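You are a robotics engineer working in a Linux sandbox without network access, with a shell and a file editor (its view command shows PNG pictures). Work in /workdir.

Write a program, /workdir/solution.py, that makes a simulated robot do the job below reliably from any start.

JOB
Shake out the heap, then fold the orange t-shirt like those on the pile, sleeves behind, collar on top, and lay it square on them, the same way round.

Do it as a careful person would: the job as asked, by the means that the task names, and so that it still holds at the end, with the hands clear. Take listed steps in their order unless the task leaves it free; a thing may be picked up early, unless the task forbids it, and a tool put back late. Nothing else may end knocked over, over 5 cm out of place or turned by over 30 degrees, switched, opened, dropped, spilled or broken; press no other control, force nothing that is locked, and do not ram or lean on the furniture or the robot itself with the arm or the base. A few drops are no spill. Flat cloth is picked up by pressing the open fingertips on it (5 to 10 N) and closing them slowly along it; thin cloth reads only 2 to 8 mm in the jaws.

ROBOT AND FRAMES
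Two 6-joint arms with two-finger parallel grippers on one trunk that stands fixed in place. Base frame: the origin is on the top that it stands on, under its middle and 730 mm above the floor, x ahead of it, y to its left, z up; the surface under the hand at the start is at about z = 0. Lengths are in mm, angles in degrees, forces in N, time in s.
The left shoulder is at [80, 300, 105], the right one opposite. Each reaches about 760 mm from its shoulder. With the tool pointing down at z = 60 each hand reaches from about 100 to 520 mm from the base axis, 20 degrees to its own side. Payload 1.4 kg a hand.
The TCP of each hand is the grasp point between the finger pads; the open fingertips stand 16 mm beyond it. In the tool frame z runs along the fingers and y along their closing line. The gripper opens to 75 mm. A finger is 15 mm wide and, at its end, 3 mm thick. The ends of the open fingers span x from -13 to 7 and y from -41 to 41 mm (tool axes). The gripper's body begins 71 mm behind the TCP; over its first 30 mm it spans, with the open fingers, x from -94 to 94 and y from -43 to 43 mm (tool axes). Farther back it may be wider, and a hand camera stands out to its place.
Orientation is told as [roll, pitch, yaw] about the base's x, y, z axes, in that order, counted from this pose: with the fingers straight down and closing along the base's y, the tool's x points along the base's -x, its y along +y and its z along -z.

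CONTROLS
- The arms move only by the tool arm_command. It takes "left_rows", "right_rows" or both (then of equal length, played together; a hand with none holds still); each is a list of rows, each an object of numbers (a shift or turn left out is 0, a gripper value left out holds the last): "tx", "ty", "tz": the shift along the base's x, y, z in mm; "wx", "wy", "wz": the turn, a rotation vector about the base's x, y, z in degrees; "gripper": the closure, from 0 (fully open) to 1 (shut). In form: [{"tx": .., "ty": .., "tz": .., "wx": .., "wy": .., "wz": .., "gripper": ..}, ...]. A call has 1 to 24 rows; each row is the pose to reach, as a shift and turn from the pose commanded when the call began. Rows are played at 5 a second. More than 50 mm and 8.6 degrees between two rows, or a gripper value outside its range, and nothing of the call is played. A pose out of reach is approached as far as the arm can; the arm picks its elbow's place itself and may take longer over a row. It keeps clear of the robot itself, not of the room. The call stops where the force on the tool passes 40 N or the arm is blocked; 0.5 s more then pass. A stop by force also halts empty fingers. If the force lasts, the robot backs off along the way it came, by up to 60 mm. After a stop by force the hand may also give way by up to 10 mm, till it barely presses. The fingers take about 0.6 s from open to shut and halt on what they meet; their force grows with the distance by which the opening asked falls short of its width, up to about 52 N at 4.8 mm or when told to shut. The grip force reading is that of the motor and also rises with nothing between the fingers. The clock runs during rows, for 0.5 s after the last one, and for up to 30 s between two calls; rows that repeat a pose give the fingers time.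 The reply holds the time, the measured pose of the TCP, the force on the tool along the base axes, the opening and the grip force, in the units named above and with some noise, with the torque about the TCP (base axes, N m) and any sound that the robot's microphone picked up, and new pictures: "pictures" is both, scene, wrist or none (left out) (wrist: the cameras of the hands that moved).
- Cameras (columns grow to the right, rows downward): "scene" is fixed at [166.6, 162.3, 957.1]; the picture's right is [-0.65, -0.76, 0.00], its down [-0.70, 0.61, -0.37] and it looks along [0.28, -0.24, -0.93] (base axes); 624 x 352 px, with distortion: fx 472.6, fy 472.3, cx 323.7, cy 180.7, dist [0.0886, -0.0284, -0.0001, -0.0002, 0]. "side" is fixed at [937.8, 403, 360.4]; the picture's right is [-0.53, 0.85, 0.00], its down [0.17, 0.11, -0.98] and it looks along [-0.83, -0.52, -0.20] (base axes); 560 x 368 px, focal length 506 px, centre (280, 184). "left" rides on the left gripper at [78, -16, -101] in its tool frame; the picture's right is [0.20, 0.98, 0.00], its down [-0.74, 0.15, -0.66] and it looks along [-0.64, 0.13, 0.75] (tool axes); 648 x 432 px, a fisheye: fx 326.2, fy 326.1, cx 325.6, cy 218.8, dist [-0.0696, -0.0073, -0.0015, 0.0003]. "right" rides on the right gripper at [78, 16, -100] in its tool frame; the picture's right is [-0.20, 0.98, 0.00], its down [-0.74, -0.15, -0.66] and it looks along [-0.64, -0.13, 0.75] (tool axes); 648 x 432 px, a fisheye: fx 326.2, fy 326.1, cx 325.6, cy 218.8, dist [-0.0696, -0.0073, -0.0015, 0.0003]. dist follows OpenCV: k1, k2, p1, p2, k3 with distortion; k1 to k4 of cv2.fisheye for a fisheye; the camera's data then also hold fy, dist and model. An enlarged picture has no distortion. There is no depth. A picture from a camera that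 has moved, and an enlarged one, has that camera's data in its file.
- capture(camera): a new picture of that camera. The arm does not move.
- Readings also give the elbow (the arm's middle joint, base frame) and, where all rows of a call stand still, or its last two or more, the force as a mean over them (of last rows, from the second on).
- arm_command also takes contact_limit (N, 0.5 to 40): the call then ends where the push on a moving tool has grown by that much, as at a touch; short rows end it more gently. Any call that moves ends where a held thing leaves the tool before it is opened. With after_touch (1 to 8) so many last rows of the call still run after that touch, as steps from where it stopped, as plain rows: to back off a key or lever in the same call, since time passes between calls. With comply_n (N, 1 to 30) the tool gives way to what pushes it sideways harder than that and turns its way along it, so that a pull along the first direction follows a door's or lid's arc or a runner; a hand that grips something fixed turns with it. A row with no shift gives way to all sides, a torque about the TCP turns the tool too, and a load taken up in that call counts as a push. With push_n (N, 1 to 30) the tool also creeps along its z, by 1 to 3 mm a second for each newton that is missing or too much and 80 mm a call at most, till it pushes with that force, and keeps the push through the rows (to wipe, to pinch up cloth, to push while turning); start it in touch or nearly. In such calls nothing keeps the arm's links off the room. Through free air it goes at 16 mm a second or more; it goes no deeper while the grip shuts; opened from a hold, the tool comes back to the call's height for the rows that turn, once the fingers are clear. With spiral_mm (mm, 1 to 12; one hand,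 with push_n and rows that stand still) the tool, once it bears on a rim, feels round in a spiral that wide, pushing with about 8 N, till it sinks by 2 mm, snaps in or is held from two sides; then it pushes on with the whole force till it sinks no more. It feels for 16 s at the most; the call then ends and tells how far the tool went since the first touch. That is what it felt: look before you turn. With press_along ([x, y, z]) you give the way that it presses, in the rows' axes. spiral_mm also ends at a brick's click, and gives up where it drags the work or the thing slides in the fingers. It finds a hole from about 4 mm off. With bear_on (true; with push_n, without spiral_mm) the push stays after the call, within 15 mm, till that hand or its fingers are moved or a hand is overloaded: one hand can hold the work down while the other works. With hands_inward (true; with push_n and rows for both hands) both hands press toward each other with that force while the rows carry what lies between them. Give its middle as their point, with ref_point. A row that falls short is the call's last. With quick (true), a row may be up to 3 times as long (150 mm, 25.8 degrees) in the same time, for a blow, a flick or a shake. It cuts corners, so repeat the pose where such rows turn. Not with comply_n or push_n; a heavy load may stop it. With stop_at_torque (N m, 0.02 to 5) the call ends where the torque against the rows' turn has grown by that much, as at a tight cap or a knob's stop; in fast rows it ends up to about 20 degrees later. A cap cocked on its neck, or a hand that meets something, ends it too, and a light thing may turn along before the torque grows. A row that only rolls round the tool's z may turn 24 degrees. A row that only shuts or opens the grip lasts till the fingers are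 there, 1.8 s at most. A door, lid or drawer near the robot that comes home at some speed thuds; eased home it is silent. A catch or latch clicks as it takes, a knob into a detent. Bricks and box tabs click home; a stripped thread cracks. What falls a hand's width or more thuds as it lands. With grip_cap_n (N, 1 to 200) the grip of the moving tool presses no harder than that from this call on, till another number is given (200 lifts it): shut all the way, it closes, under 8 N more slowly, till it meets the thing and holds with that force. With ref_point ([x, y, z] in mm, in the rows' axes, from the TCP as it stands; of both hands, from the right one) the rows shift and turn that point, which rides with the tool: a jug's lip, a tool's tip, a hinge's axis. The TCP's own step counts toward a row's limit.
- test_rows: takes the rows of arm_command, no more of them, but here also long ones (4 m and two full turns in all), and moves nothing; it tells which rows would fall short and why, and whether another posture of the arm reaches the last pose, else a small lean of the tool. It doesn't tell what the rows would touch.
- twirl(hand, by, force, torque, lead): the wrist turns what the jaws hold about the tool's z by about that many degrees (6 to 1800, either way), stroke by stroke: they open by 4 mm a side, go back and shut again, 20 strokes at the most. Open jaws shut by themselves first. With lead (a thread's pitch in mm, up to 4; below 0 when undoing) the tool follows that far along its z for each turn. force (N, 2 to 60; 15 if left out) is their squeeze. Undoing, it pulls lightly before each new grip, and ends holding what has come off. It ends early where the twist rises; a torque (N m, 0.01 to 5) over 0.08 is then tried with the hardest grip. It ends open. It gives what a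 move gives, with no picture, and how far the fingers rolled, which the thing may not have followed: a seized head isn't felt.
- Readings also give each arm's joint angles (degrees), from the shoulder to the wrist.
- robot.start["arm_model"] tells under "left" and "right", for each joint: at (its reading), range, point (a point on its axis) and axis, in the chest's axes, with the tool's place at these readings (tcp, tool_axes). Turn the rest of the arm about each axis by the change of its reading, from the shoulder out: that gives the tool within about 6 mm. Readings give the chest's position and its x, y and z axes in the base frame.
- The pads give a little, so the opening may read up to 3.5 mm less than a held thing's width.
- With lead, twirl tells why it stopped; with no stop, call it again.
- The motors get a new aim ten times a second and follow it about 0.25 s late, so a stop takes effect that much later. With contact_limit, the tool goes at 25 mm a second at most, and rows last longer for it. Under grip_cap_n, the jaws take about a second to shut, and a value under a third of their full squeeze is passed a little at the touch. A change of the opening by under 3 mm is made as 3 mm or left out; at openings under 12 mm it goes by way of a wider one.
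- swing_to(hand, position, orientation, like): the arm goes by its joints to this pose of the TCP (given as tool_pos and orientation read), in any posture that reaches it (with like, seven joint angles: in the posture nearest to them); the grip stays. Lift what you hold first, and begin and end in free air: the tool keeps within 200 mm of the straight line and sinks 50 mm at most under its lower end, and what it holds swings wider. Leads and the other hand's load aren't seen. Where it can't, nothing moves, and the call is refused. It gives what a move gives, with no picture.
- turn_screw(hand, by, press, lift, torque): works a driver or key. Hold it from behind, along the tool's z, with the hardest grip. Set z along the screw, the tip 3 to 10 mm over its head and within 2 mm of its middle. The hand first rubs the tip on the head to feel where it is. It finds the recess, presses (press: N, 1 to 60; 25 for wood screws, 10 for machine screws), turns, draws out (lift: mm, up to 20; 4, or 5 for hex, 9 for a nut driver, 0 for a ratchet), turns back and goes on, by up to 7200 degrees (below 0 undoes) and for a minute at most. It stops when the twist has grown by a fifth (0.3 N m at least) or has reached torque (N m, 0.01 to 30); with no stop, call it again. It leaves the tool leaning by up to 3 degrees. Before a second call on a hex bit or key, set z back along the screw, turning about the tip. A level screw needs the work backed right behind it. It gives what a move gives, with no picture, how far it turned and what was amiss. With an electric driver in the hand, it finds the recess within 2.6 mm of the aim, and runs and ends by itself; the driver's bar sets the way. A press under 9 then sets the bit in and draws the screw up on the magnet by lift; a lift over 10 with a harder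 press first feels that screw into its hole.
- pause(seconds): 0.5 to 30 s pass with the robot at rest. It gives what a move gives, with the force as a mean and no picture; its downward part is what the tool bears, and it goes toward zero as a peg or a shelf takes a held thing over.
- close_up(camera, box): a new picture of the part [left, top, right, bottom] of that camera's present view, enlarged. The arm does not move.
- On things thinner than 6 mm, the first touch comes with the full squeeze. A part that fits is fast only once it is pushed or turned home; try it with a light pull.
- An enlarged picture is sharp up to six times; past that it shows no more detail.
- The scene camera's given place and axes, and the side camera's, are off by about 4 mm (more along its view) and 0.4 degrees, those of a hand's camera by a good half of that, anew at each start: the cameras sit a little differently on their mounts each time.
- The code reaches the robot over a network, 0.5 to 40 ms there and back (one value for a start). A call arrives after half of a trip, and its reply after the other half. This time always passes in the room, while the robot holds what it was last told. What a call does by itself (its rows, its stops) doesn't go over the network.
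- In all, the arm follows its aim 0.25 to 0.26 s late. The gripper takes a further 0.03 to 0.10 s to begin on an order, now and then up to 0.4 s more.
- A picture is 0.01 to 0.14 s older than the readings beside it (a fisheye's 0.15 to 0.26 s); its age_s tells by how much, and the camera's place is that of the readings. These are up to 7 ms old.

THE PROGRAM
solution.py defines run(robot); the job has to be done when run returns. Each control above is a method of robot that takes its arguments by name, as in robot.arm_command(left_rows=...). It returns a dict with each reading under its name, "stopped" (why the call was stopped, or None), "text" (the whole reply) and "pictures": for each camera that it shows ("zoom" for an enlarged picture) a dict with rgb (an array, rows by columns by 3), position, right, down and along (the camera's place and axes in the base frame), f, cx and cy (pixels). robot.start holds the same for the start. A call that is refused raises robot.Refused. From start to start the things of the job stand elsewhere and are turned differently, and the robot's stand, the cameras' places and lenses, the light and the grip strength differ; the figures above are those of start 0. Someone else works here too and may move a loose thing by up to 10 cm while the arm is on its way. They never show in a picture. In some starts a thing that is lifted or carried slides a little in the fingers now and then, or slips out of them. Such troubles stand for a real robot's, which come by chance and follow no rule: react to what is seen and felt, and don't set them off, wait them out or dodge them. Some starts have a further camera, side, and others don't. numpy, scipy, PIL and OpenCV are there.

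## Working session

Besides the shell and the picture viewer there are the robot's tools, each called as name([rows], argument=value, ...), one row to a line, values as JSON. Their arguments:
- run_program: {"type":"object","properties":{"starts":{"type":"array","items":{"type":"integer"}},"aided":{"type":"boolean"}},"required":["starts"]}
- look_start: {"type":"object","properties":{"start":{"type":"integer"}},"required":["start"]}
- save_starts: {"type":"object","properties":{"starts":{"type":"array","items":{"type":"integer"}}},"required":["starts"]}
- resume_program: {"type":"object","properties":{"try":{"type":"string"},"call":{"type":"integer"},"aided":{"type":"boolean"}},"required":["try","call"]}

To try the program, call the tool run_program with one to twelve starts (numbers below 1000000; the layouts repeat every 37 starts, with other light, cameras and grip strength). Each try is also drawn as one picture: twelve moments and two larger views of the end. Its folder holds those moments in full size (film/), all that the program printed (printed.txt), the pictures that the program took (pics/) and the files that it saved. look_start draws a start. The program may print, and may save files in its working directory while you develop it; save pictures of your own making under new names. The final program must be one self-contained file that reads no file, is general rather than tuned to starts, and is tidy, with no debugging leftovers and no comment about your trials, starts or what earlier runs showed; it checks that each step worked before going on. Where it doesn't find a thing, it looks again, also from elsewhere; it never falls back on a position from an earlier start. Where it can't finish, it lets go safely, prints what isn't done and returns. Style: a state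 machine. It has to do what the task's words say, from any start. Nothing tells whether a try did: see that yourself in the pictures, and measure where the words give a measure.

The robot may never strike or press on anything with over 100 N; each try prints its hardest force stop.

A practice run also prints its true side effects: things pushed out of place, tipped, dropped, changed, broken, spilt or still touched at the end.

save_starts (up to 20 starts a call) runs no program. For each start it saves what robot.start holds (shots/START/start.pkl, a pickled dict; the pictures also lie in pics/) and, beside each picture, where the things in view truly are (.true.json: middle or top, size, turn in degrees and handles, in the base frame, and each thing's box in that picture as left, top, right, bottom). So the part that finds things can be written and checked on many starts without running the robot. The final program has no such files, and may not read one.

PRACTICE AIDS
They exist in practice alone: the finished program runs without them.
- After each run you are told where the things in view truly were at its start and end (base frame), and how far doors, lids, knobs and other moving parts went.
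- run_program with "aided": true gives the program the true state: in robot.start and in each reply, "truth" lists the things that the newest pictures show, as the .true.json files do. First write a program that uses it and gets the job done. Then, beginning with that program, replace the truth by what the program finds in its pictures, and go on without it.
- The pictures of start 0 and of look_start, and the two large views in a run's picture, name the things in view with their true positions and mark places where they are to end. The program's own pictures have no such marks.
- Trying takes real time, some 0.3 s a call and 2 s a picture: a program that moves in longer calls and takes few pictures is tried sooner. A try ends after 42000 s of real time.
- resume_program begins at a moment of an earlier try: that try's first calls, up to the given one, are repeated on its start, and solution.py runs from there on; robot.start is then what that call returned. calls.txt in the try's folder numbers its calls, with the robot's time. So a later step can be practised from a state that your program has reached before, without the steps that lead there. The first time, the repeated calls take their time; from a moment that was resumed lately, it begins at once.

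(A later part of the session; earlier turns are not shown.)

```bash
cd /workdir; cat dev/src/d_look.py dev/src/e_hold.py
```

```text
# ---------------------------------------------------------------- looking

# Postures from which a hand's camera sees the marks and, between them, everything within the arm's reach.
SURVEY = np.array([
    [8, 23, 35, 67, 77, -109], [38, -10, 111, 76, 145, -95], [38, -36, 130, 76, 143, -77],
    [1, -29, 126, 70, 138, -91], [-67, -19, 118, 71, 130, -63], [-106, -26, 107, 77, 132, -107],
    [-111, -41, 99, 76, 100, 109], [-47, -30, 97, 80, 21, 108], [-25, -41, 131, 71, 23, 80],
    [-4, -17, 94, 63, 81, 106], [26, 13, 105, -2, 24, 107], [44, 4, 102, -14, 24, 104],
    [58, 13, 76, 80, 84, 93], [42, -4, 107, 78, 34, 73], [39, -17, 110, 78, 57, 28],
    [46, 23, 53, 77, 76, -49], [51, 16, 71, 60, 60, -62]], float)


def redness(tint):
    return tint[..., 0] - tint[..., 1]


def blueness(tint):
    return tint[..., 2] - tint[..., 1]


def is_table(tint):
    return (np.abs(redness(tint)) < 0.11) & (np.abs(blueness(tint)) < 0.13) & (tint[..., 1] > -0.9)


def is_orange(tint):
    return (redness(tint) > 0.46) & (blueness(tint) < -0.1)


def is_blue(tint):
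    return blueness(tint) - redness(tint) > 0.3


def disc(radius):
    return cv2.getStructuringElement(cv2.MORPH_ELLIPSE, (2 * radius + 1,) * 2)


def opened(mask, radius):
    return cv2.morphologyEx(mask.astype(np.uint8), cv2.MORPH_OPEN, disc(radius)) > 0


def closed(mask, radius):
    return cv2.morphologyEx(mask.astype(np.uint8), cv2.MORPH_CLOSE, disc(radius)) > 0


def depth_in(mask, step):
    """Distance from a mask's border, positive inside."""
    inner, outer = (cv2.distanceTransform(m.astype(np.uint8), cv2.DIST_L2, 5) for m in (mask, ~mask))
    return np.where(mask, inner - 0.5, 0.5 - outer) * step


class Mosaic:
    """Several views laid on one level patch. Colours are tints: logarithms relative to the table's colour."""

    def __init__(self, eyes, views, grid, z):
        self.grid = grid
        pictures, self.details = map(np.array, zip(*(grid.picture(eyes.rig, view, z) for view in views)))
        self.tints = np.log(pictures + 4.0) - np.array([eyes.table_colour[v.hand] for v in views])[:, None, None]
        self.seen = self.details.max(0) > 0.1
        weights = self.details ** 6 + 1e-20
        self.tint = (self.tints * weights[..., None]).sum(0) / weights.sum(0)[..., None]

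    def share(self, test):
        return (test(self.tints) * self.details ** 2).sum(0) / ((self.details ** 2).sum(0) + 1e-9) * self.seen

    def mask(self, test):
        """Where all good views agree on the colour; this leaves out what a raised thing only hides."""
        return (test(self.tints) | (self.details < 0.55 * self.details.max(0))).all(0) & self.seen


class Eyes:
    """Chooses where to look from, and takes the views."""

    def __init__(self, rig):
        self.rig, self.table_colour = rig, {}
        self.postures = rig.random.uniform([-130, -45, 35, -50, 18, -110], [160, 70, 150, 83, 162, 110], (45000, 6))
        arm = rig.arms["left"]
        balls, (origins, axes) = arm.balls(self.postures), rig.cameras["left"].place(arm, self.postures)
        high = ((balls[:, FROM_ELBOW, 2] - BALL_RADII[FROM_ELBOW]).min(1) > 175) & (origins[:, 2] > 330) & (axes[:, 2, 2] < -0.3)
        beside_mast = (np.hypot(np.maximum(balls[..., 0], 0.0), balls[..., 1]) - BALL_RADII).min(1)
        clear = (own_gap(balls) > 50) & (beside_mast > 100) & (outreach(self.postures) > 55)
        self.postures = self.postures[high & clear & (balls[..., 1].min(1) > -100)]

    def survey(self, hand, jitter=0.0):
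        postures = np.clip(SURVEY + self.rig.random.uniform(-jitter, jitter, SURVEY.shape), JOINT_LOW, JOINT_HIGH)
        return [self.rig.photograph(hand, q) for q in postures]

    def learn_colours(self, views):
        grid = Grid([[0.0, -180.0], [260.0, 180.0]], 0.0, 6.0)
        for hand in HANDS:
            pictures = [grid.picture(self.rig, view, 0.0) for view in views if view.hand == hand]
            colours = np.log(np.concatenate([rgb[detail > 0] for rgb, detail in pictures]) + 4.0)
            self.table_colour[hand] = np.median(colours - colours[:, 1:2], 0) + np.median(colours[:, 1])

    def prospects(self, points):
        """For each hand and posture and each point: the size of a pixel there, and the slope of the line of sight."""
        sizes, slopes = [], []
        for hand in HANDS:
            origins, _, margins = sighting(self.rig, hand, {hand: self.postures, OTHER[hand]: PARK}, points)
            away = points - origins[:, None]
            size = norm(away) ** 2 / -away[..., 2] / self.rig.cameras[hand].focal[0]
            sizes.append(np.where(margins > 8, size, 30.0))
            slopes.append(away[..., :2] / -away[..., 2:])
        return np.concatenate(sizes), np.concatenate(slopes)

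    def photograph(self, prospect):
        hand, posture = divmod(int(prospect), len(self.postures))
        return self.rig.photograph(HANDS[hand], self.postures[posture])

    def look(self, points, count, z=0.0):
        """Views that show edges of any direction at these points sharply, and not from behind."""
        sizes, slopes = self.prospects(at_height(points, z))
        behind = np.maximum(slopes @ heading(np.arange(0.0, 360.0, 90.0)).T, 0.0)
        blurs, chosen = (2.0 * sizes[..., None] + 8.0 * behind).reshape(len(sizes), -1), [0] * count
        for i in list(range(count)) * 2:
            others = blurs[chosen[:i] + chosen[i + 1:]].min(0, initial=60.0)
            chosen[i] = np.minimum(blurs, others).sum(1).argmin()
        return [self.photograph(prospect) for prospect in sorted(set(chosen))]

    def look_down(self, edge, outward, z):
        """A view from straight over an edge, in which what stands out shows alike at every height."""
        sizes, slopes = self.prospects(at_height(np.vstack([edge + shift * outward for shift in (-50.0, 50.0)]), z))
        return self.photograph((sizes.mean(1) + 8.0 * np.abs(slopes.mean(1) @ outward + 0.05)).argmin())


# ---------------------------------------------------------------- the table

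PILE_TOP = 50.0


class Table:
    """Where the table is free for the shirt, and how high a hand has to stay elsewhere."""

    def __init__(self):
        self.grid = Grid([[-620.0, -980.0], [900.0, 980.0]], 0.0, 6.0)
        self.bare = np.zeros(self.grid.shape, bool)
        self.heights, self.awkward_lanes = None, []
        self.inland = self.clearance = self.room = None     # distances from the edge, from things, and from anything

    def chart(self, eyes, views):
        mosaic = Mosaic(eyes, views, self.grid, 0.0)
        bare = mosaic.share(lambda tint: is_table(tint) | is_orange(tint)) > 0.3
        if self.inland is None:
            border = self.grid.outline(opened(mosaic.share(is_table) > 0.5, 3))
            if border is None:
                raise Setback("the table is not in sight")
            self.inland = depth_in(self.grid.fill(cv2.convexHull(border.astype(np.float32))[:, 0]), self.grid.step)
            self.bare = bare
        self.bare = np.where(mosaic.details.max(0) > 0.42, bare, self.bare) & (self.inland > 0)
        plates = (np.abs(np.abs(self.grid.points - [60.0, 0.0]) - [0.0, 300.0]) < [40.0, 104.0]).all(-1)
        free = opened(closed(self.bare | plates, 2), 2)
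        self.room = depth_in(free & ~plates, self.grid.step)
        self.clearance = depth_in((free | (self.inland < 20)) & ~plates, self.grid.step)
        by_pile = depth_in(opened(mosaic.share(is_blue) > 0.6, 3), self.grid.step) > -75.0
        heights = np.select([self.inland < -80, free | (self.inland < 10), by_pile], [150.0, 0.0, PILE_TOP - 4.0], 66.0)
        self.heights = cv2.dilate(heights, disc(5))
        return mosaic

    def has_changed(self, sight):
        """Whether something stands beside the shirt where the table was bare."""
        strange = sight.mosaic.mask(lambda tint: ~is_table(tint) & ~is_orange(tint)) & (sight.depth < -20.0)
        return opened(strange & (self.grid.sample(self.room, sight.grid.points) > 25.0), 6).any()


# ---------------------------------------------------------------- planning how a hand is held

FINGERTIP = np.array([-3.0, 0.0, 16.0])
HOVER = 115.0
ARMS_APART = 14.0
SHOULDER_LIFT = np.array([0.0, 20.0, 0.0, 0.0, 0.0, 0.0])
# The attitudes to choose from: a twist, a lean that keeps both fingertips level, and a roll that does not.
ATTITUDE_TICKS = np.arange(-180.0, 180.0, 15.0), np.arange(-100.0, 101.0, 10.0), np.arange(-90.0, 91.0, 15.0)
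TWIST, LEAN, ROLL = (ticks.ravel() for ticks in np.meshgrid(*ATTITUDE_TICKS, indexing="ij"))
ATTITUDES = turn(2, TWIST) @ Rotation.from_rotvec(np.c_[ROLL, LEAN, 0 * ROLL], degrees=True).as_matrix() @ FINGERS_DOWN
CHANGE_COSTS = [(wrap(ticks[:, None] - ticks) / scale) ** 2 for ticks, scale in zip(ATTITUDE_TICKS, (15.0, 36.0, 36.0))]


@dataclass
class Stroke:
    """What one hand does: it pinches at the first point of a way, and lets go at the last."""
    way: np.ndarray             # places of the fingertips
    across: np.ndarray          # heading of the line in which the fingers should close, for all points or for each
    leeway: float = 90.0        # by how much that heading may be off at the pinch
    slant: np.ndarray = 0.0     # how far the fingers point along that heading instead of down
    opening: float = 45.0
    wipe: np.ndarray = 0.0      # shift of the opened fingers before they rise
    press: float = 7.0          # in newtons
    smooths: bool = False       # whether the fingers also press as they open, to spread what they have gathered
    pinches: bool = True        # if not, the way begins where the hand is
    lets_go: bool = True

    def stations(self):
        """The way with two places of approach and three of retreat, and the wanted turn of the hand at each."""
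        first, last = self.way[0], self.way[-1] + self.wipe
        approach = [at_height(first, max(HOVER, first[2] + 80.0)), first + 36.0 * UP] if self.pinches else [first] * 2
        retreat = [last + 30.0 * UP, at_height(last, max(HOVER, last[2] + 60.0))] if self.lets_go else [last] * 2
        across, slant = (np.pad(np.broadcast_to(v, len(self.way)), (2, 3), "edge") for v in (self.across, self.slant))
        return np.vstack([approach, self.way, last, retreat]), turn(2, across) @ turn(1, -slant)


class Route:
    """All postures in which a hand can pass the stations of a stroke, and the cheapest chain of them."""

    def __init__(self, hands, hand, stroke):
        self.stroke, self.arm = stroke, hands.rig.arms[hand]
        tips, turns = stroke.stations()
        axes = turns[:, None] @ ATTITUDES
        self.choices = self.arm.joints(tips[:, None] - axes @ FINGERTIP, axes)
        self.reached = ~np.isnan(self.choices[..., 0])
        self.choice_balls = self.arm.balls(self.choices[self.reached]).astype(np.float32)
        self.stiffness = 60.0 / np.clip(norm(np.diff(tips, axis=0)), 15.0, 90.0)
        deviation, tilt = np.abs(wrap(TWIST - 90.0, 180.0)), np.hypot(LEAN, ROLL)
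        wishes = np.tile((tilt / 120.0) ** 2, (len(tips), 1))
        wishes[-4] += stroke.lets_go * ((tilt / 25.0) ** 2 + (deviation / 50.0) ** 2)
        if stroke.pinches:
            uneven = np.abs(axes[2, :, 2, 1]) > abs(turns[2, 2, 0]) + 0.02
            allowed = ~uneven & (np.abs(ROLL) < 20.0) & (tilt < 55.0) & (deviation <= stroke.leeway)
            wishes[2] = np.where(allowed, (deviation / 30.0) ** 2 + (LEAN / 25.0) ** 2 + (ROLL / 10.0) ** 2, np.inf)
        else:
            wishes[2] = 200.0 * ((axes[2] - self.arm.pose(hands.rig.aim[hand])[1]) ** 2).sum((1, 2))
        leeway = hands.leeway(self.arm, self.choice_balls)
        self.costs = np.where(self.reached, wishes, np.inf)
        self.costs[self.reached] += np.where(leeway > 0.0, np.maximum(18.0 - leeway, 0.0) / 25.0, np.inf)
        self.choose(self.costs)

    def choose(self, costs):
        totals = costs.reshape(-1, *map(len, ATTITUDE_TICKS)).copy()
        for i, stiffness in enumerate(self.stiffness):
            onward = totals[i]
            for changes in CHANGE_COSTS:
                onward = (onward[..., None] + stiffness * changes[:, None, None]).min(0)
            totals[i + 1] += onward
        chain, self.cost = [totals[-1].argmin()], totals[-1].min()
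        for total, stiffness in zip(totals[-2::-1], self.stiffness[::-1]):
            changes = sum(np.ix_(*(c[i] for c, i in zip(CHANGE_COSTS, np.unravel_index(chain[0], total.shape)))))
            chain.insert(0, (total + stiffness * changes).argmin())
        self.postures = self.choices[np.arange(len(chain)), chain]
        self.balls = self.arm.balls(self.postures)

    def avoid(self, other_balls, softness):
        """Choose anew, keeping away from the other arm as it stands at each station."""
        parts = np.split(self.choice_balls, np.cumsum(self.reached.sum(1))[:-1])
        gaps = np.concatenate([arms_gap(part, other) for part, other in zip(parts, other_balls)])
        costs = self.costs.copy()
        costs[self.reached] += (np.maximum(2.0 * ARMS_APART - gaps, 0.0) / softness) ** 2
        self.choose(costs)

    def is_sound(self):
        """Whether the hand also stays on its way, and clear of the robot, between the stations."""
        postures = dense(self.postures, 2)
        places = self.arm.pose(postures)[0]
        return norm(places - dense(places[::2], 2)).max() < 35.0 and own_gap(self.arm.balls(postures)).min() > 15.0


def cost_of(plan):
    return sum(route.cost for route in plan.values())


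# ---------------------------------------------------------------- pinching and carrying

class Hands:
    """Plans and makes strokes, with one hand or with both in step. A plan gives the route for each hand."""

    def __init__(self, rig, table):
        self.rig, self.table = rig, table
        self.misses = 0     # setbacks in a row; they make the next try differ

    def leeway(self, arm, balls):
        """How much more room an arm has than it needs from itself, the mast and what is on the table."""
        hand = balls[..., WRIST_AND_PALM, :]
        over = hand[..., 2] - BALL_RADII[WRIST_AND_PALM] - self.table.grid.sample(self.table.heights, hand)
        return np.minimum(over.min(-1) - 5.0, own_gap(balls) - 20.0)

    def plan(self, strokes):
        """A plan for these strokes with which the arms stay apart; None if there is none."""
        if any(np.isnan(stroke.way).any() for stroke in strokes.values()):
            return None
        if any(len(s.way) > 1 and s.pinches for s in strokes.values()):
            pinches = {h: replace(s, way=s.way[:1], across=np.ravel(s.across)[0], slant=np.ravel(s.slant)[0],
                                  wipe=0.0, lets_go=False) for h, s in strokes.items()}
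            if not self.plan(pinches):
                return None
        routes = {hand: Route(self, hand, stroke) for hand, stroke in strokes.items()}
        if np.isinf(cost_of(routes)):
            return None
        plans = (self.keep_apart({hand: copy.copy(routes[hand]) for hand in order}) for order in itertools.permutations(routes))
        return min(filter(None, plans), key=cost_of, default=None)

    def keep_apart(self, plan):
        """Let the arms give way to each other in turn, ever more firmly; gives the plan if that succeeds."""
        parked = np.tile(PARK, (max(len(route.postures) for route in plan.values()), 1))

        def balls(hand, steps):
            return self.rig.arms[hand].balls(dense(plan[hand].postures if hand in plan else parked, steps))

        needed = ARMS_APART + 5.0 * min(self.misses, 2)
        for softness, hand in itertools.product((40.0, 20.0, 10.0, 4.0), plan):
            if arms_gap(balls("left", 2), balls("right", 2)).min() < needed + 4.0:
                plan[hand].avoid(balls(OTHER[hand], 1), softness)
        apart = arms_gap(balls("left", 2), balls("right", 2)).min() > needed
        return plan if apart and all(route.is_sound() for route in plan.values()) else None

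    def plan_either(self, *strokes):
        """The best plan for one hand to make the first of these strokes that can be made."""
        for stroke in strokes:
            plans = list(filter(None, (self.plan({hand: stroke}) for hand in HANDS)))
            if plans:
                return min(plans, key=cost_of)
        return None

    def tip(self, hand):
        p, axes = self.rig.arms[hand].pose(self.rig.aim[hand])
        return p + axes @ FINGERTIP

    def plan_onward(self, ways, across=0.0, **manner):
        """A plan to go on along these ways from where the hands are."""
        return self.plan({hand: Stroke(np.vstack([self.tip(hand), way]), across, pinches=False, **manner)
                          for hand, way in ways.items()})

    def bear_down(self, plan, station, shares):
        """Press at a station while the jaws go through these shares of their opening."""
        for i, share in enumerate(shares):
            # The press changes from row to row, since a row that only works the jaws would wait for them.
            extra = 3.0 * min(self.misses, 1) + i % 2
            aims = {h: [r.arm.pressing(r.postures[station], r.stroke.press + extra)] for h, r in plan.items()}
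            self.rig.lead(aims, CREEP, {h: share * r.stroke.opening for h, r in plan.items()})
        self.rig.flush()

    def pinch(self, plan):
        """Press the open fingertips on the cloth and close them."""
        self.rig.travel({**dict.fromkeys(HANDS, PARK), **{h: r.postures[0] for h, r in plan.items()}},
                        {h: r.stroke.opening for h, r in plan.items()})
        self.rig.stay()
        self.advance(plan, slice(1, 2), STEADY)
        self.advance(plan, slice(2, 3), CREEP)
        self.bear_down(plan, 2, (1.0, 1.0, 0.84, 0.68, 0.52, 0.36, 0.2, 0.0))
        self.advance(plan, slice(2, 3), STEADY)
        self.check_hold(plan)

    def advance(self, plan, part, pace):
        self.rig.lead({hand: route.postures[part] for hand, route in plan.items()}, pace)

    def check_hold(self, plan):
        self.rig.flush()
        if any(self.rig.width(hand) < HELD_WIDTH for hand in plan):
            raise Setback("a hand is empty")

    def let_go(self, plan):
        if any(route.stroke.smooths for route in plan.values()):
            self.bear_down(plan, -4, [0.0, 0.0, *np.linspace(0.2, 1.0, 7), 1.0])
        else:
            self.rig.stay(2, {hand: self.rig.width(hand) + 24.0 for hand in plan})
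        self.advance(plan, slice(-3, -1), GENTLE)
        self.advance(plan, slice(-1, None), STEADY)
        self.rig.flush()

    def carry(self, plan, pace, landing=0):
        """Follow the way and let go; the cloth is given time to hang still before so many last points."""
        self.advance(plan, slice(3, -3 - landing), pace)
        if landing:
            self.rig.stay(7)
            self.advance(plan, slice(-3 - landing, -3), pace)
        self.check_hold(plan)
        self.let_go(plan)

    def shift_to(self, heights):
        """Queue a move of these hands straight up or down to these heights; tells whether they can go there."""
        ways = {hand: np.linspace(self.tip(hand), at_height(self.tip(hand), z), 6)[1:] for hand, z in heights.items()}
        if plan := self.plan_onward(ways, lets_go=False):
            self.advance(plan, slice(3, -3), GENTLE)
        return bool(plan)

    def set_down(self):
        """From any state: lower what a hand still holds, open, rise and park."""
        places = {hand: self.tip(hand) for hand in HANDS}
        if any(self.rig.opening[hand] == 0 and self.rig.width(hand) >= HELD_WIDTH for hand in HANDS):
            floors = {hand: self.table.grid.sample(self.table.heights, places[hand]) + 25.0 for hand in HANDS}
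            with suppress(Setback):
                self.shift_to({hand: min(places[hand][2], floors[hand]) for hand in HANDS})
                self.rig.flush()
        self.rig.stay(3, dict.fromkeys(HANDS, 40.0))
        if not self.shift_to({hand: max(self.tip(hand)[2], HOVER + 20.0) for hand in HANDS}):
            raised = {hand: [self.rig.aim[hand] - SHOULDER_LIFT * (self.tip(hand)[2] < HOVER)] for hand in HANDS}
            self.rig.lead(raised, GENTLE)
        self.rig.park()
```

```bash
cd /workdir; cat dev/src/f_spread.py dev/src/g_shirt.py
```

```text
# ---------------------------------------------------------------- shaking out

SHAKE_HEIGHT, HANG_HEIGHT = 490.0, 425.0


@dataclass
class Lane:
    """A strip of table along which the hanging shirt is drawn toward the robot."""
    end: np.ndarray
    bearing: float
    run: float

    def place(self, hand, span, out, z):
        along = heading(self.bearing)
        return at_height(self.end + np.multiply.outer(out, along) + NOMINAL[hand].side * span / 2 * left_of(along), z)


def footprint(lengths, half_width, weight):
    """Where laid cloth will lie: how far out from the held edge, how far aside, and how much it matters."""
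    return [[out, aside, weight] for out in lengths for aside in (-half_width, 0.0, half_width)]


LOOSE_SHAPE = np.array(footprint((0, 120, 250), 150.0, 1.0) + footprint([340], 60.0, 0.3))
FLAT_SHAPE = np.array(footprint((0, 70, 140, 355), 150.0, 1.5) + footprint([392], 60.0, 0.8)
                      + footprint((230, 300), 232.0, 1.2) + footprint([330], 195.0, 0.8))
EDGE_SHAPE = np.array(footprint([-15], 155.0, 4.0) + footprint((100, 200), 150.0, 0.5))


def rate_edges(table, bearings, shape, step):
    """Places and bearings for a held edge, each with a cost for what the cloth would lie on."""
    ends = Grid([[90.0, -390.0], [330.0, 390.0]], 0.0, step).spots
    ends, bearings = np.repeat(ends, len(bearings), 0), np.tile(bearings, len(ends))
    spots = ends[:, None] + shape[:, :1] * heading(bearings)[:, None] + shape[:, 1:2] * heading(bearings + 90)[:, None]
    lack = np.maximum((45.0 - table.clearance) / 25.0, (20.0 - table.inland) / 25.0).clip(min=0.0)
    return ends, bearings, table.grid.sample(lack, spots) ** 2 @ shape[:, 2]


def find_lanes(table, span, shape):
    """Lanes, best first, for cloth of this shape that is held by this span."""
    ends, bearings, costs = rate_edges(table, np.linspace(-48.0, 48.0, 17), shape, 10.0)
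    along, aside, runs = heading(bearings), heading(bearings + 90), np.full(len(ends), 450.0)
    for arm in NOMINAL.values():
        hand = ends + arm.side * span / 2 * aside
        offset = hand - arm.foot[:2]
        cramped = [150 - norm(offset), 135 - norm(hand), 45 - table.grid.sample(table.room, hand)]
        edge = ends[:, None] + np.linspace(-135, 135, 7)[:, None] * aside[:, None]
        for distance in (norm(edge - arm.foot[:2]).min(1), norm(edge).min(1)):
            cramped += [150 - distance, 0.3 * (180 - distance)]
        costs += (np.maximum(cramped, 0.0) ** 2).sum(0) / 50.0
        reach = np.sqrt(np.maximum(665.0 ** 2 - (offset * aside).sum(1) ** 2, 0))
        runs = np.minimum(runs, reach - (offset * along).sum(1))
        shoulder = norm(ends + 360.0 * along + arm.side * 66.0 * aside - arm.foot[:2])
        costs += (np.maximum(shoulder - 560.0, 0.0) / 70.0) ** 2 + (np.maximum(shoulder - 635.0, 0.0) / 8.0) ** 2
    costs += ((450.0 - runs) / 25.0) ** 2 + (bearings / 60.0) ** 2
    for lane in table.awkward_lanes:
        costs += 5.0 * np.exp(-(norm(ends - lane.end) / 40.0) ** 2 - ((bearings - lane.bearing) / 12.0) ** 2)
    for _ in range(4):
        i = costs.argmin()
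        yield Lane(ends[i], bearings[i], runs[i])
        costs[(norm(ends - ends[i]) < 25) & (np.abs(bearings - bearings[i]) < 20)] = np.inf


def lay_down(lane, hand, span):
    share = np.linspace(1.0, 0.0, 9)
    return lane.place(hand, span, lane.run * share, 10.0 + (HANG_HEIGHT - 10.0) * share ** 1.25)


def facing_of(points):
    """The bearing square to the line between the left hand's point and the right hand's."""
    return wrap(angle(points[0] - points[1]) - 90.0)


def abreast(points, middles, facings, span, toe_in=0.0, **manner):
    """Strokes for both hands, which start at these points and then keep this span about a common way.

    The lines in which the hands close are turned toward each other by toe_in.
    """
    aside = at_height(np.reshape(span, (-1, 1)) / 2 * heading(facings + 90.0), 0.0)
    manner.setdefault("wipe", at_height(-22.0 * heading(facings[-1]), 2.0))
    return {hand: Stroke(np.vstack([point, (middles + side * aside)[1:]]), facings - side * toe_in, **manner)
            for hand, side, point in zip(HANDS, (1, -1), points)}


def plan_spread(hands, points, span, shape):
    """A plan to take the shirt at two points (left hand, right hand), lift it over a lane and lay it along it."""
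    share, middle, apart = np.linspace(0.0, 1.0, 7), np.mean(points, 0)[:2], norm(points[0] - points[1])
    for lane in find_lanes(hands.table, span, shape):
        lift = at_height(between([middle, lane.place("left", 0.0, 0.6 * lane.run, 0.0)[:2]], share),
                         between([points[:, 2].max() + 70.0, SHAKE_HEIGHT], share ** 0.7))
        middles = np.vstack([at_height(middle, 0.0), lift, lay_down(lane, "left", 0.0)])
        facings = np.pad(between([facing_of(points), lane.bearing], share), (1, 9), "edge")
        spans = np.r_[apart, apart - 16.0 * share, [span] * 9]
        plan = hands.plan(abreast(points, middles, facings, spans))
        if plan:
            return plan, lane
    return None


def plan_swap(hands, points):
    """A plan to lay the held edge down with one end behind the other, so that the hands can change places."""
    ends, bearings, costs = rate_edges(hands.table, [-90.0, -80.0, -70.0, 70.0, 80.0, 90.0], EDGE_SHAPE, 15.0)
    span, middle = min(norm(points[0] - points[1]), 260.0), np.mean(points, 0)[:2]
    for i in np.argsort(costs + (norm(ends - [310.0, 0.0]) / 40.0) ** 2)[:60:3]:
        along = heading(bearings[i])
        keys = [[*middle, 70.0, facing_of(points)], [*ends[i] + 110.0 * along + [60.0, 0.0], 450.0, bearings[i] / 2],
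                [*ends[i] + 170.0 * along, 220.0, bearings[i]], [*ends[i], 10.0, bearings[i]]]
        way = np.vstack([[*middle, 0.0, facing_of(points)], dense(keys, 5)])
        eased = np.interp(np.arange(len(way)), [0, 2], [1.0, 0.0])
        plan = hands.plan(abreast(points, way[:, :3], way[:, 3], span + eased * (norm(points[0] - points[1]) - span)))
        if plan and plan_spread(hands, at_height([plan[h].stroke.way[-1] for h in HANDS[::-1]], 0.0), span, FLAT_SHAPE):
            return plan, Lane(ends[i], bearings[i], 250.0)
    return None


def spread(hands, plan, lane, span, sweep=False):
    """Lift the pinched shirt, draw it taut or to this span, shake it and lay it down."""
    def aloft(width, moves, pace):
        ways = {hand: [lane.place(hand, width, 0.6 * lane.run + out, SHAKE_HEIGHT + up) for out, up in moves] for hand in HANDS}
        onward = hands.plan_onward(ways, lane.bearing, lets_go=False)
        for i in range(len(moves) if onward else 0):
            hands.advance(onward, slice(3 + i, 4 + i), pace)
        return onward

    hands.advance(plan, slice(3, 4), STEADY)
    hands.advance(plan, slice(4, 10), 70.0)
    while True:
        hands.check_hold(plan)
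        width = norm(hands.tip("left") - hands.tip("right"))
        pull = (hands.rig.lag("left") - hands.rig.lag("right"))[:2] @ heading(lane.bearing + 90.0)
        if pull > 24.0 or width > span - 1.0 or not aloft(min(width + 36.0, span), [(0, 0)], STEADY):
            break
    width -= 1.5 * max(pull - 16.0, 0.0)
    aloft(width, [(-50, -80), (40, 0), (-50, -80), (40, 0)], FLICK)
    if sweep:
        aloft(width, [(-120, -30), (-120, -110), (-60, -200), (30, -290), (130, -330), (130, -200), (110, -30)], 70.0)
    for shift, narrowing in itertools.product((0.0, 30.0, 60.0), (0.0, 30.0)):
        moved = replace(lane, end=lane.end + shift * heading(lane.bearing), run=lane.run - 1.5 * shift)
        ways = {hand: lay_down(moved, hand, width - narrowing) for hand in HANDS}
        if onward := hands.plan_onward(ways, lane.bearing, wipe=plan["left"].stroke.wipe):
            plan = onward
            break
    hands.advance(plan, slice(-12, -11), 70.0)
    hands.advance(plan, slice(-11, -3), STEADY)
    hands.check_hold(plan)
    hands.let_go(plan)


def swings(hand, start, end):
    """Ways between two points round a hand's own foot: a wide one, and one that passes inside the mast."""
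    foot = NOMINAL[hand].foot[:2]
    ends = np.array([start[:2], end[:2]]) - foot
    for radius in (norm(ends).mean(), 175.0):
        radii = between([norm(ends[0]), radius, radius, norm(ends[1])], np.linspace(0, 3, 9))
        places = foot + radii[:, None] * heading(np.linspace(*angle(ends), 9))
        yield at_height(places, np.linspace(start[2], end[2], 9))[1:-1]


def plan_fetch(hands, hand, point, lane):
    """A plan to lift the shirt by one point and draw it across the lane, where both hands reach it."""
    foot, middle = NOMINAL[hand].foot[:2], min(0.45 * lane.run, 170.0)
    aloft = foot + unit(point[:2] - foot) * np.clip(norm(point[:2] - foot), 210.0, 450.0)
    raised = np.linspace(point, at_height(aloft, HANG_HEIGHT), 7)
    laid = np.linspace(lane.place(hand, -200.0, middle, SHAKE_HEIGHT), lane.place(hand, 300.0, middle, 25.0), 7)
    for swing in swings(hand, raised[-1], laid[0]):
        way = np.vstack([raised, swing, laid])
        over_table = hands.table.grid.sample(hands.table.inland, way).min() > 20.0
        if plan := over_table and hands.plan({hand: Stroke(way, NOMINAL[hand].bearing(way) + 90.0)}):
            return plan
    return None


# ---------------------------------------------------------------- the shirt as seen

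def mirrored(half):
    """A line that runs from the right side to the left, given by its left half."""
    half = np.array(half, float)
    return np.vstack([half[:0:-1] * [1.0, -1.0], half])


class Pattern:
    """A stretch of outline, with the cloth on its left, as points on and beside it and their depths in the cloth."""

    def __init__(self, corners, margin=3.0):
        lengths = np.r_[0.0, np.cumsum(norm(np.diff(corners, axis=0)))]
        line = between(corners, np.interp(np.linspace(0, lengths[-1], 60), lengths, np.arange(len(corners))))
        inward = left_of(unit(np.gradient(line, axis=0)))
        self.points = np.vstack([line - margin * inward, line + 3.0 * inward])
        self.depths = np.repeat([-margin, 3.0], len(line))
        self.turn_step = np.degrees(1.0 / norm(line).mean())


# The flat shirt, counted from the middle of its hem toward the collar.
LENGTH, HALF_WIDTH, WAIST, ARMPIT = 405.0, 152.0, 190.0, 225.0
# The strip that is left when the sides are folded in: half its width at the ends and at the waist.
HALF_STRIP, HALF_WAIST, TAPER = 80.0, 91.0, 0.075
HEM_END = Pattern(mirrored([[0, 0], [0, HALF_WIDTH - 3], [130, HALF_WIDTH]])[::-1], 20.0)
COLLAR_END = Pattern(mirrored([[0, 0], [2, 30], [13, 53], [-1, 78]]))


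class Sight:
    """The outline of the largest thing in a mask of a mosaic."""

    def __init__(self, mosaic, mask):
        self.mosaic, self.grid = mosaic, mosaic.grid
        self.outline = self.grid.outline(opened(closed(mask, 3), 1))
        if self.outline is None or len(self.outline) < 120:
            raise Setback("a shirt is not where it was")
        self.mask = self.grid.fill(self.outline)
        self.depth = depth_in(self.mask, self.grid.step)
        self.points = self.grid.points[self.mask]
        self.area = len(self.points) * self.grid.step ** 2
        in_view = depth_in(np.pad(self.mosaic.seen[1:-1, 1:-1], 1), self.grid.step)
        self.whole = (self.grid.sample(in_view, self.outline) < 4.0).sum() < 30

    def within(self, tip, radius=36.0):
        """A place for a pinch: the middle of the cloth near a point of the outline."""
        return self.points[norm(self.points - tip) < radius].mean(0)

    def tips(self):
        return cv2.approxPolyDP(cv2.convexHull(self.outline.astype(np.float32)), 22.0, True)[:, 0].astype(float)

    def nearest(self, point):
        return self.outline[norm(self.outline - point).argmin()]

    def tip_near(self, point, outward):
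        return self.outline[(self.outline @ unit(outward) - 0.5 * norm(self.outline - point)).argmax()]

    def reach(self, frame, asides):
        """How far ahead the cloth reaches in a frame, at each of these distances aside; NaN where there is none."""
        u, v = frame.local(self.outline).T
        return np.array([max(u[np.abs(v - aside) < 3.0], default=np.nan) for aside in asides])

    def midline(self, guess, low, high):
        """The frame along the middle of the cloth within a stretch of a guessed frame."""
        stations = np.linspace(low, high, 12)
        middles = (self.reach(guess.turned(90.0), -stations) - self.reach(guess.turned(-90.0), stations)) / 2
        slope, aside = np.polyfit(stations, np.nan_to_num(middles), 1)
        return Frame(guess.place([0.0, aside]), guess.bearing + np.degrees(np.arctan(slope)))

    def find(self, pattern, near=None, slack=np.inf):
        """The frame in which a pattern fits the outline best, and the misfit.

        Near a given frame, straying from it by the slack counts like a mm of misfit.
        """
        def misfits(poses):
            spots = poses[..., None, :2] + pattern.points @ turn(2, -poses[..., 2])[..., :2, :2]
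            return np.sqrt(np.minimum((self.grid.sample(self.depth, spots) - pattern.depths) ** 2, 900.0).mean(-1))

        def costs(poses):
            return np.hypot(misfits(poses), norm(poses - [*near.origin, near.bearing]) / slack if near else 0.0)

        if near:
            origins, bearings = Grid(near.origin, 54.0, 6.0).spots, near.bearing + np.arange(-24, 25, 6)
        else:
            origins, bearings = self.outline[::5], np.arange(0.0, 360.0, 6.0)
        poses = np.c_[np.repeat(origins, len(bearings), 0), np.tile(bearings, len(origins))]
        poses = poses[np.argsort(costs(poses))[:24]]
        moves = np.array(list(itertools.product((0, -1, 1, -2, 2), repeat=3))) * [1.0, 1.0, pattern.turn_step]
        for step in (3.0, 2.0, 1.0, 0.5):
            poses = poses + step * moves[costs(poses[:, None] + step * moves).argmin(1)]
        best = poses[costs(poses).argmin()]
        return Frame(best[:2], wrap(best[2])), misfits(best)

    def shows_print(self):
        """Whether the light print of the shirt's front shows."""
        tint, inner = self.mosaic.tint, self.depth > 8.0
        light = (tint[..., 1] > np.median(tint[inner][:, 1]) + 0.35) & ~is_orange(tint - [0.04, 0.0, 0.0])
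        return (light & inner).sum() > 100


def look_at_shirt(eyes, around, z=3.0, colour=is_orange):
    """Look at the place around these points, and further where the shirt goes on beyond what was seen."""
    around, views, count = np.asarray(around, float)[:, :2], [], 3
    for _ in range(3):
        grid = Grid(around, 30.0, 50.0)
        near = depth_in(grid.fill(cv2.convexHull(around.astype(np.float32))[:, 0]), grid.step) > -30
        views += eyes.look(grid.points[near], count, z)
        mosaic = Mosaic(eyes, views, Grid(around, 150.0, 2.0), z)
        sight = Sight(mosaic, mosaic.mask(colour))
        if sight.whole:
            break
        around, count = sight.outline + 40.0 * unit(sight.outline - sight.points.mean(0)), 2
    return sight


@dataclass
class Body:
    """The outstretched shirt: its frame leads from the middle of the hem to the middle of the collar."""
    sight: Sight
    frame: Frame
    length: float
    collar_misfit: float

    def outermost(self, side, low, high):
        """The point of the outline farthest out on a side (1 left, -1 right) within a stretch, in the body's frame."""
        local = self.frame.local(self.sight.outline)
        return local[np.where((local[:, 0] > low) & (local[:, 0] < high), side * local[:, 1], -np.inf).argmax()]

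    def edges(self, side):
        """How far the cloth reaches to a side, at places from the hem up to the shoulder."""
        return np.array([side * self.outermost(side, u - 4, u + 4)[1] for u in np.linspace(30, self.length - 45, 14)])

    def cuffs(self, low=ARMPIT):
        return np.array([self.outermost(side, low, np.inf) for side in (1, -1)])

    def sleeve_reach(self):
        """How far the shorter of the sleeves stands out from the trunk."""
        return np.abs(self.cuffs()[:, 1]).min() - HALF_WIDTH

    def is_stretched(self):
        return self.collar_misfit < 7.0 and -42.0 < self.length - LENGTH < 32.0

    def is_strip(self):
        left, right = self.edges(1), self.edges(-1)
        even = (left + right).max() < 206.0 and (left + right)[5:9].mean() > 148.0
        return even and np.abs(left - right)[-6:].mean() < 28.0 and self.is_stretched()


def trace_body(sight, guess):
    """The body near a guessed frame, whether its sides are folded in or not."""
    collar, misfit = sight.find(COLLAR_END, guess.ahead(np.nan_to_num(sight.reach(guess, [0.0])[0])), 5.0)
    frame = guess
    for _ in range(2):
        u, v = frame.local(sight.points).T
        hem = np.percentile(u[np.abs(v - np.median(v)) < 60.0], 1) - 4.0
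        band = v[(u > hem + 20.0) & (u < hem + 50.0)]
        edges = np.array([np.percentile(band, 99) + 2.0, 2.0 - np.percentile(band, 1)])
        excess = edges - np.where(edges > (HALF_WIDTH + HALF_STRIP) / 2, HALF_WIDTH, HALF_STRIP)
        origin = frame.place([hem, (excess[0] - excess[1]) / 2])
        frame = Frame(origin, angle(collar.origin - origin))
    return Body(sight, frame, norm(collar.origin - frame.origin), misfit)


@dataclass
class Packet:
    """The folded shirt on the table: its frame leads from the middle of the fold to the collar."""
    sight: Sight
    frame: Frame
    length: float
    width: float

    def is_sound(self):
        square = self.sight.area > 0.78 * self.length * self.width
        return square and 170.0 < self.length < 250.0 and 158.0 < self.width < 215.0 and self.sight.shows_print()


def trace_packet(sight, guess):
    """The packet that lies along a guessed frame."""
    frame = sight.midline(guess, *np.percentile(guess.local(sight.points)[:, 0], [12, 80]))
    low, high = np.percentile(frame.local(sight.points), [0.2, 99.8], axis=0) + [[-1.0], [1.0]]
    return Packet(sight, Frame(frame.place([low[0], (low[1] + high[1]) / 2]), frame.bearing), *(high - low))


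# ---------------------------------------------------------------- the pile

# A folded shirt, counted from its middle; the frame leads from the collar to the fold.
PILE_RIM = PILE_TOP - 11.0
FOLDED_HALF = np.array([114.0, 94.0])
FOLDED = Pattern(mirrored([[107, 0], [105, 83], [-89, 90], [-103, 60], [-112, 50], [-102, 25], [-99, 0]]))
FOLDED_CORNERS = np.array([[105.0, 83.0], [105.0, 83.0], [89.0, 88.0], [89.0, 88.0]])
NECK_OPENING = Grid([[-85.0, -30.0], [-40.0, 30.0]], 0.0, 5.0).points
CORNERS = np.array([[1.0, 1.0], [1.0, -1.0], [-1.0, -1.0], [-1.0, 1.0]])


def find_pile(eyes, around):
    """The frame of the pile's top shirt. Its collar shows in the outline, and by being darker than the chest."""
    sight = look_at_shirt(eyes, around, PILE_RIM, is_blue)
    middle, _, bearing = cv2.minAreaRect(sight.outline.astype(np.float32))

    def doubt(fit):
        neck, chest = (sight.grid.sample(sight.mosaic.tint, fit[0].place(k * NECK_OPENING)).mean() for k in (1, -1))
        return fit[1] + 5.0 * (neck - chest)

    pile, misfit = min((sight.find(FOLDED, Frame(np.array(middle), bearing + a)) for a in (0, 90, 180, 270)), key=doubt)
    if misfit > 7.0:
        raise Setback("the pile is not in plain sight")
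    return pile


def follow_pile(mosaic, pile):
    """Where the pile has gone, if its top shirt shows outside its place from under the orange one; else None."""
    blue = mosaic.mask(is_blue)
    if opened(blue & (np.abs(pile.local(mosaic.grid.points)) > FOLDED_HALF + 14.0).any(-1), 2).sum() < 150:
        return None
    evidence = 1.0 * blue - (mosaic.seen & ~blue & ~mosaic.mask(is_orange))
    spots = pile.place(Grid(CORNERS * FOLDED_HALF, -6.0, 6.0).spots)
    shifts = Grid([0.0, 0.0], 120.0, 5.0).spots
    scores = mosaic.grid.sample(evidence, spots + shifts[:, None]).mean(1) - norm(shifts) / 5000.0
    return Frame(pile.origin + shifts[scores.argmax()], pile.bearing)


class Stacked:
    """The shirt on the pile, measured in the pile's frame. Its edges are counted round from the fold."""

    def __init__(self, sight, pile):
        self.sight, self.pile = sight, pile
        frames, local = [pile.turned(90.0 * i) for i in range(4)], pile.local(sight.outline)
        self.corners = local[(local @ (CORNERS * [[1.0, 1.0], [1.0, 1.0], [0.6, 1.0], [0.6, 1.0]]).T).argmax(0)]
        middles = np.array([frame.local(sight.points.mean(0))[1:] for frame in frames])
        asides = middles + np.outer([56.0, 70.0, 56.0, 70.0], np.linspace(-1.0, 1.0, 11))
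        reaches = np.nan_to_num([sight.reach(frame, row) for frame, row in zip(frames, asides)])
        outermost = np.array([frame.local(sight.outline)[:, 0].max() for frame in frames])
        self.overhang = outermost - np.tile(FOLDED_HALF, 2)
        self.bulges = outermost - np.percentile(reaches, 65, axis=1)
        self.skew = np.degrees(np.mean((reaches[:, 0] - reaches[:, -1]) / np.ptp(asides, axis=1)))
        self.fill = sight.area / np.prod(outermost[:2] + outermost[2:])
        collar, self.collar_misfit = sight.find(COLLAR_END, frames[2].ahead(100.0))
        self.collar_aside = pile.local(collar.origin)[1] - (outermost[1] - outermost[3]) / 2

    def lacks(self):
        """How far each corner would have to be drawn out to its place."""
        reaches = self.corners * CORNERS
        opposite = np.c_[reaches[[3, 2, 1, 0], 0], reaches[[1, 0, 3, 2], 1]]
        return CORNERS * (np.maximum((reaches + opposite) / 2, FOLDED_CORNERS) - reaches).clip(min=0.0)

    def is_folded(self):
        oversize = self.overhang[:2] + self.overhang[2:]
        whole = self.sight.shows_print() and self.collar_misfit < 9.0 and norm(self.lacks()).max() < 85.0
        return whole and oversize.max() < 45.0

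    def flaw(self):
        """The worst departure from a neat shirt that lies square on the pile, as a share of what is allowed."""
        lengths = np.abs([*self.overhang, *(self.overhang[:2] + self.overhang[2:]), self.collar_aside]) / 25.0
        return max(*lengths, *self.bulges / 18.0, abs(self.skew) / 9.0, (1.0 - self.fill) / 0.2,
                   self.collar_misfit / 8.0)


def inspect_pile(eyes, pile):
    """Look down on each edge of the pile, and take the shirt's outline there from that view."""
    corners, outward = pile.place(CORNERS * FOLDED_HALF), heading(pile.bearing + np.arange(0.0, 360.0, 90.0))
    z = PILE_TOP + 8.0
    views = [eyes.look_down(np.linspace(corners[1 - i], corners[-i], 5), outward[i], z) for i in range(4)]
    mosaic = Mosaic(eyes, views, Grid(corners, 150.0, 2.0), z)
    beyond = (mosaic.grid.points - pile.origin) @ outward.T - np.tile(FOLDED_HALF, 2)
    nearest = (np.moveaxis(beyond, -1, 0) - 1000.0 * (mosaic.details == 0)).argmax(0)
    return Stacked(Sight(mosaic, np.choose(nearest, is_orange(mosaic.tints)) & mosaic.seen), pile)
```

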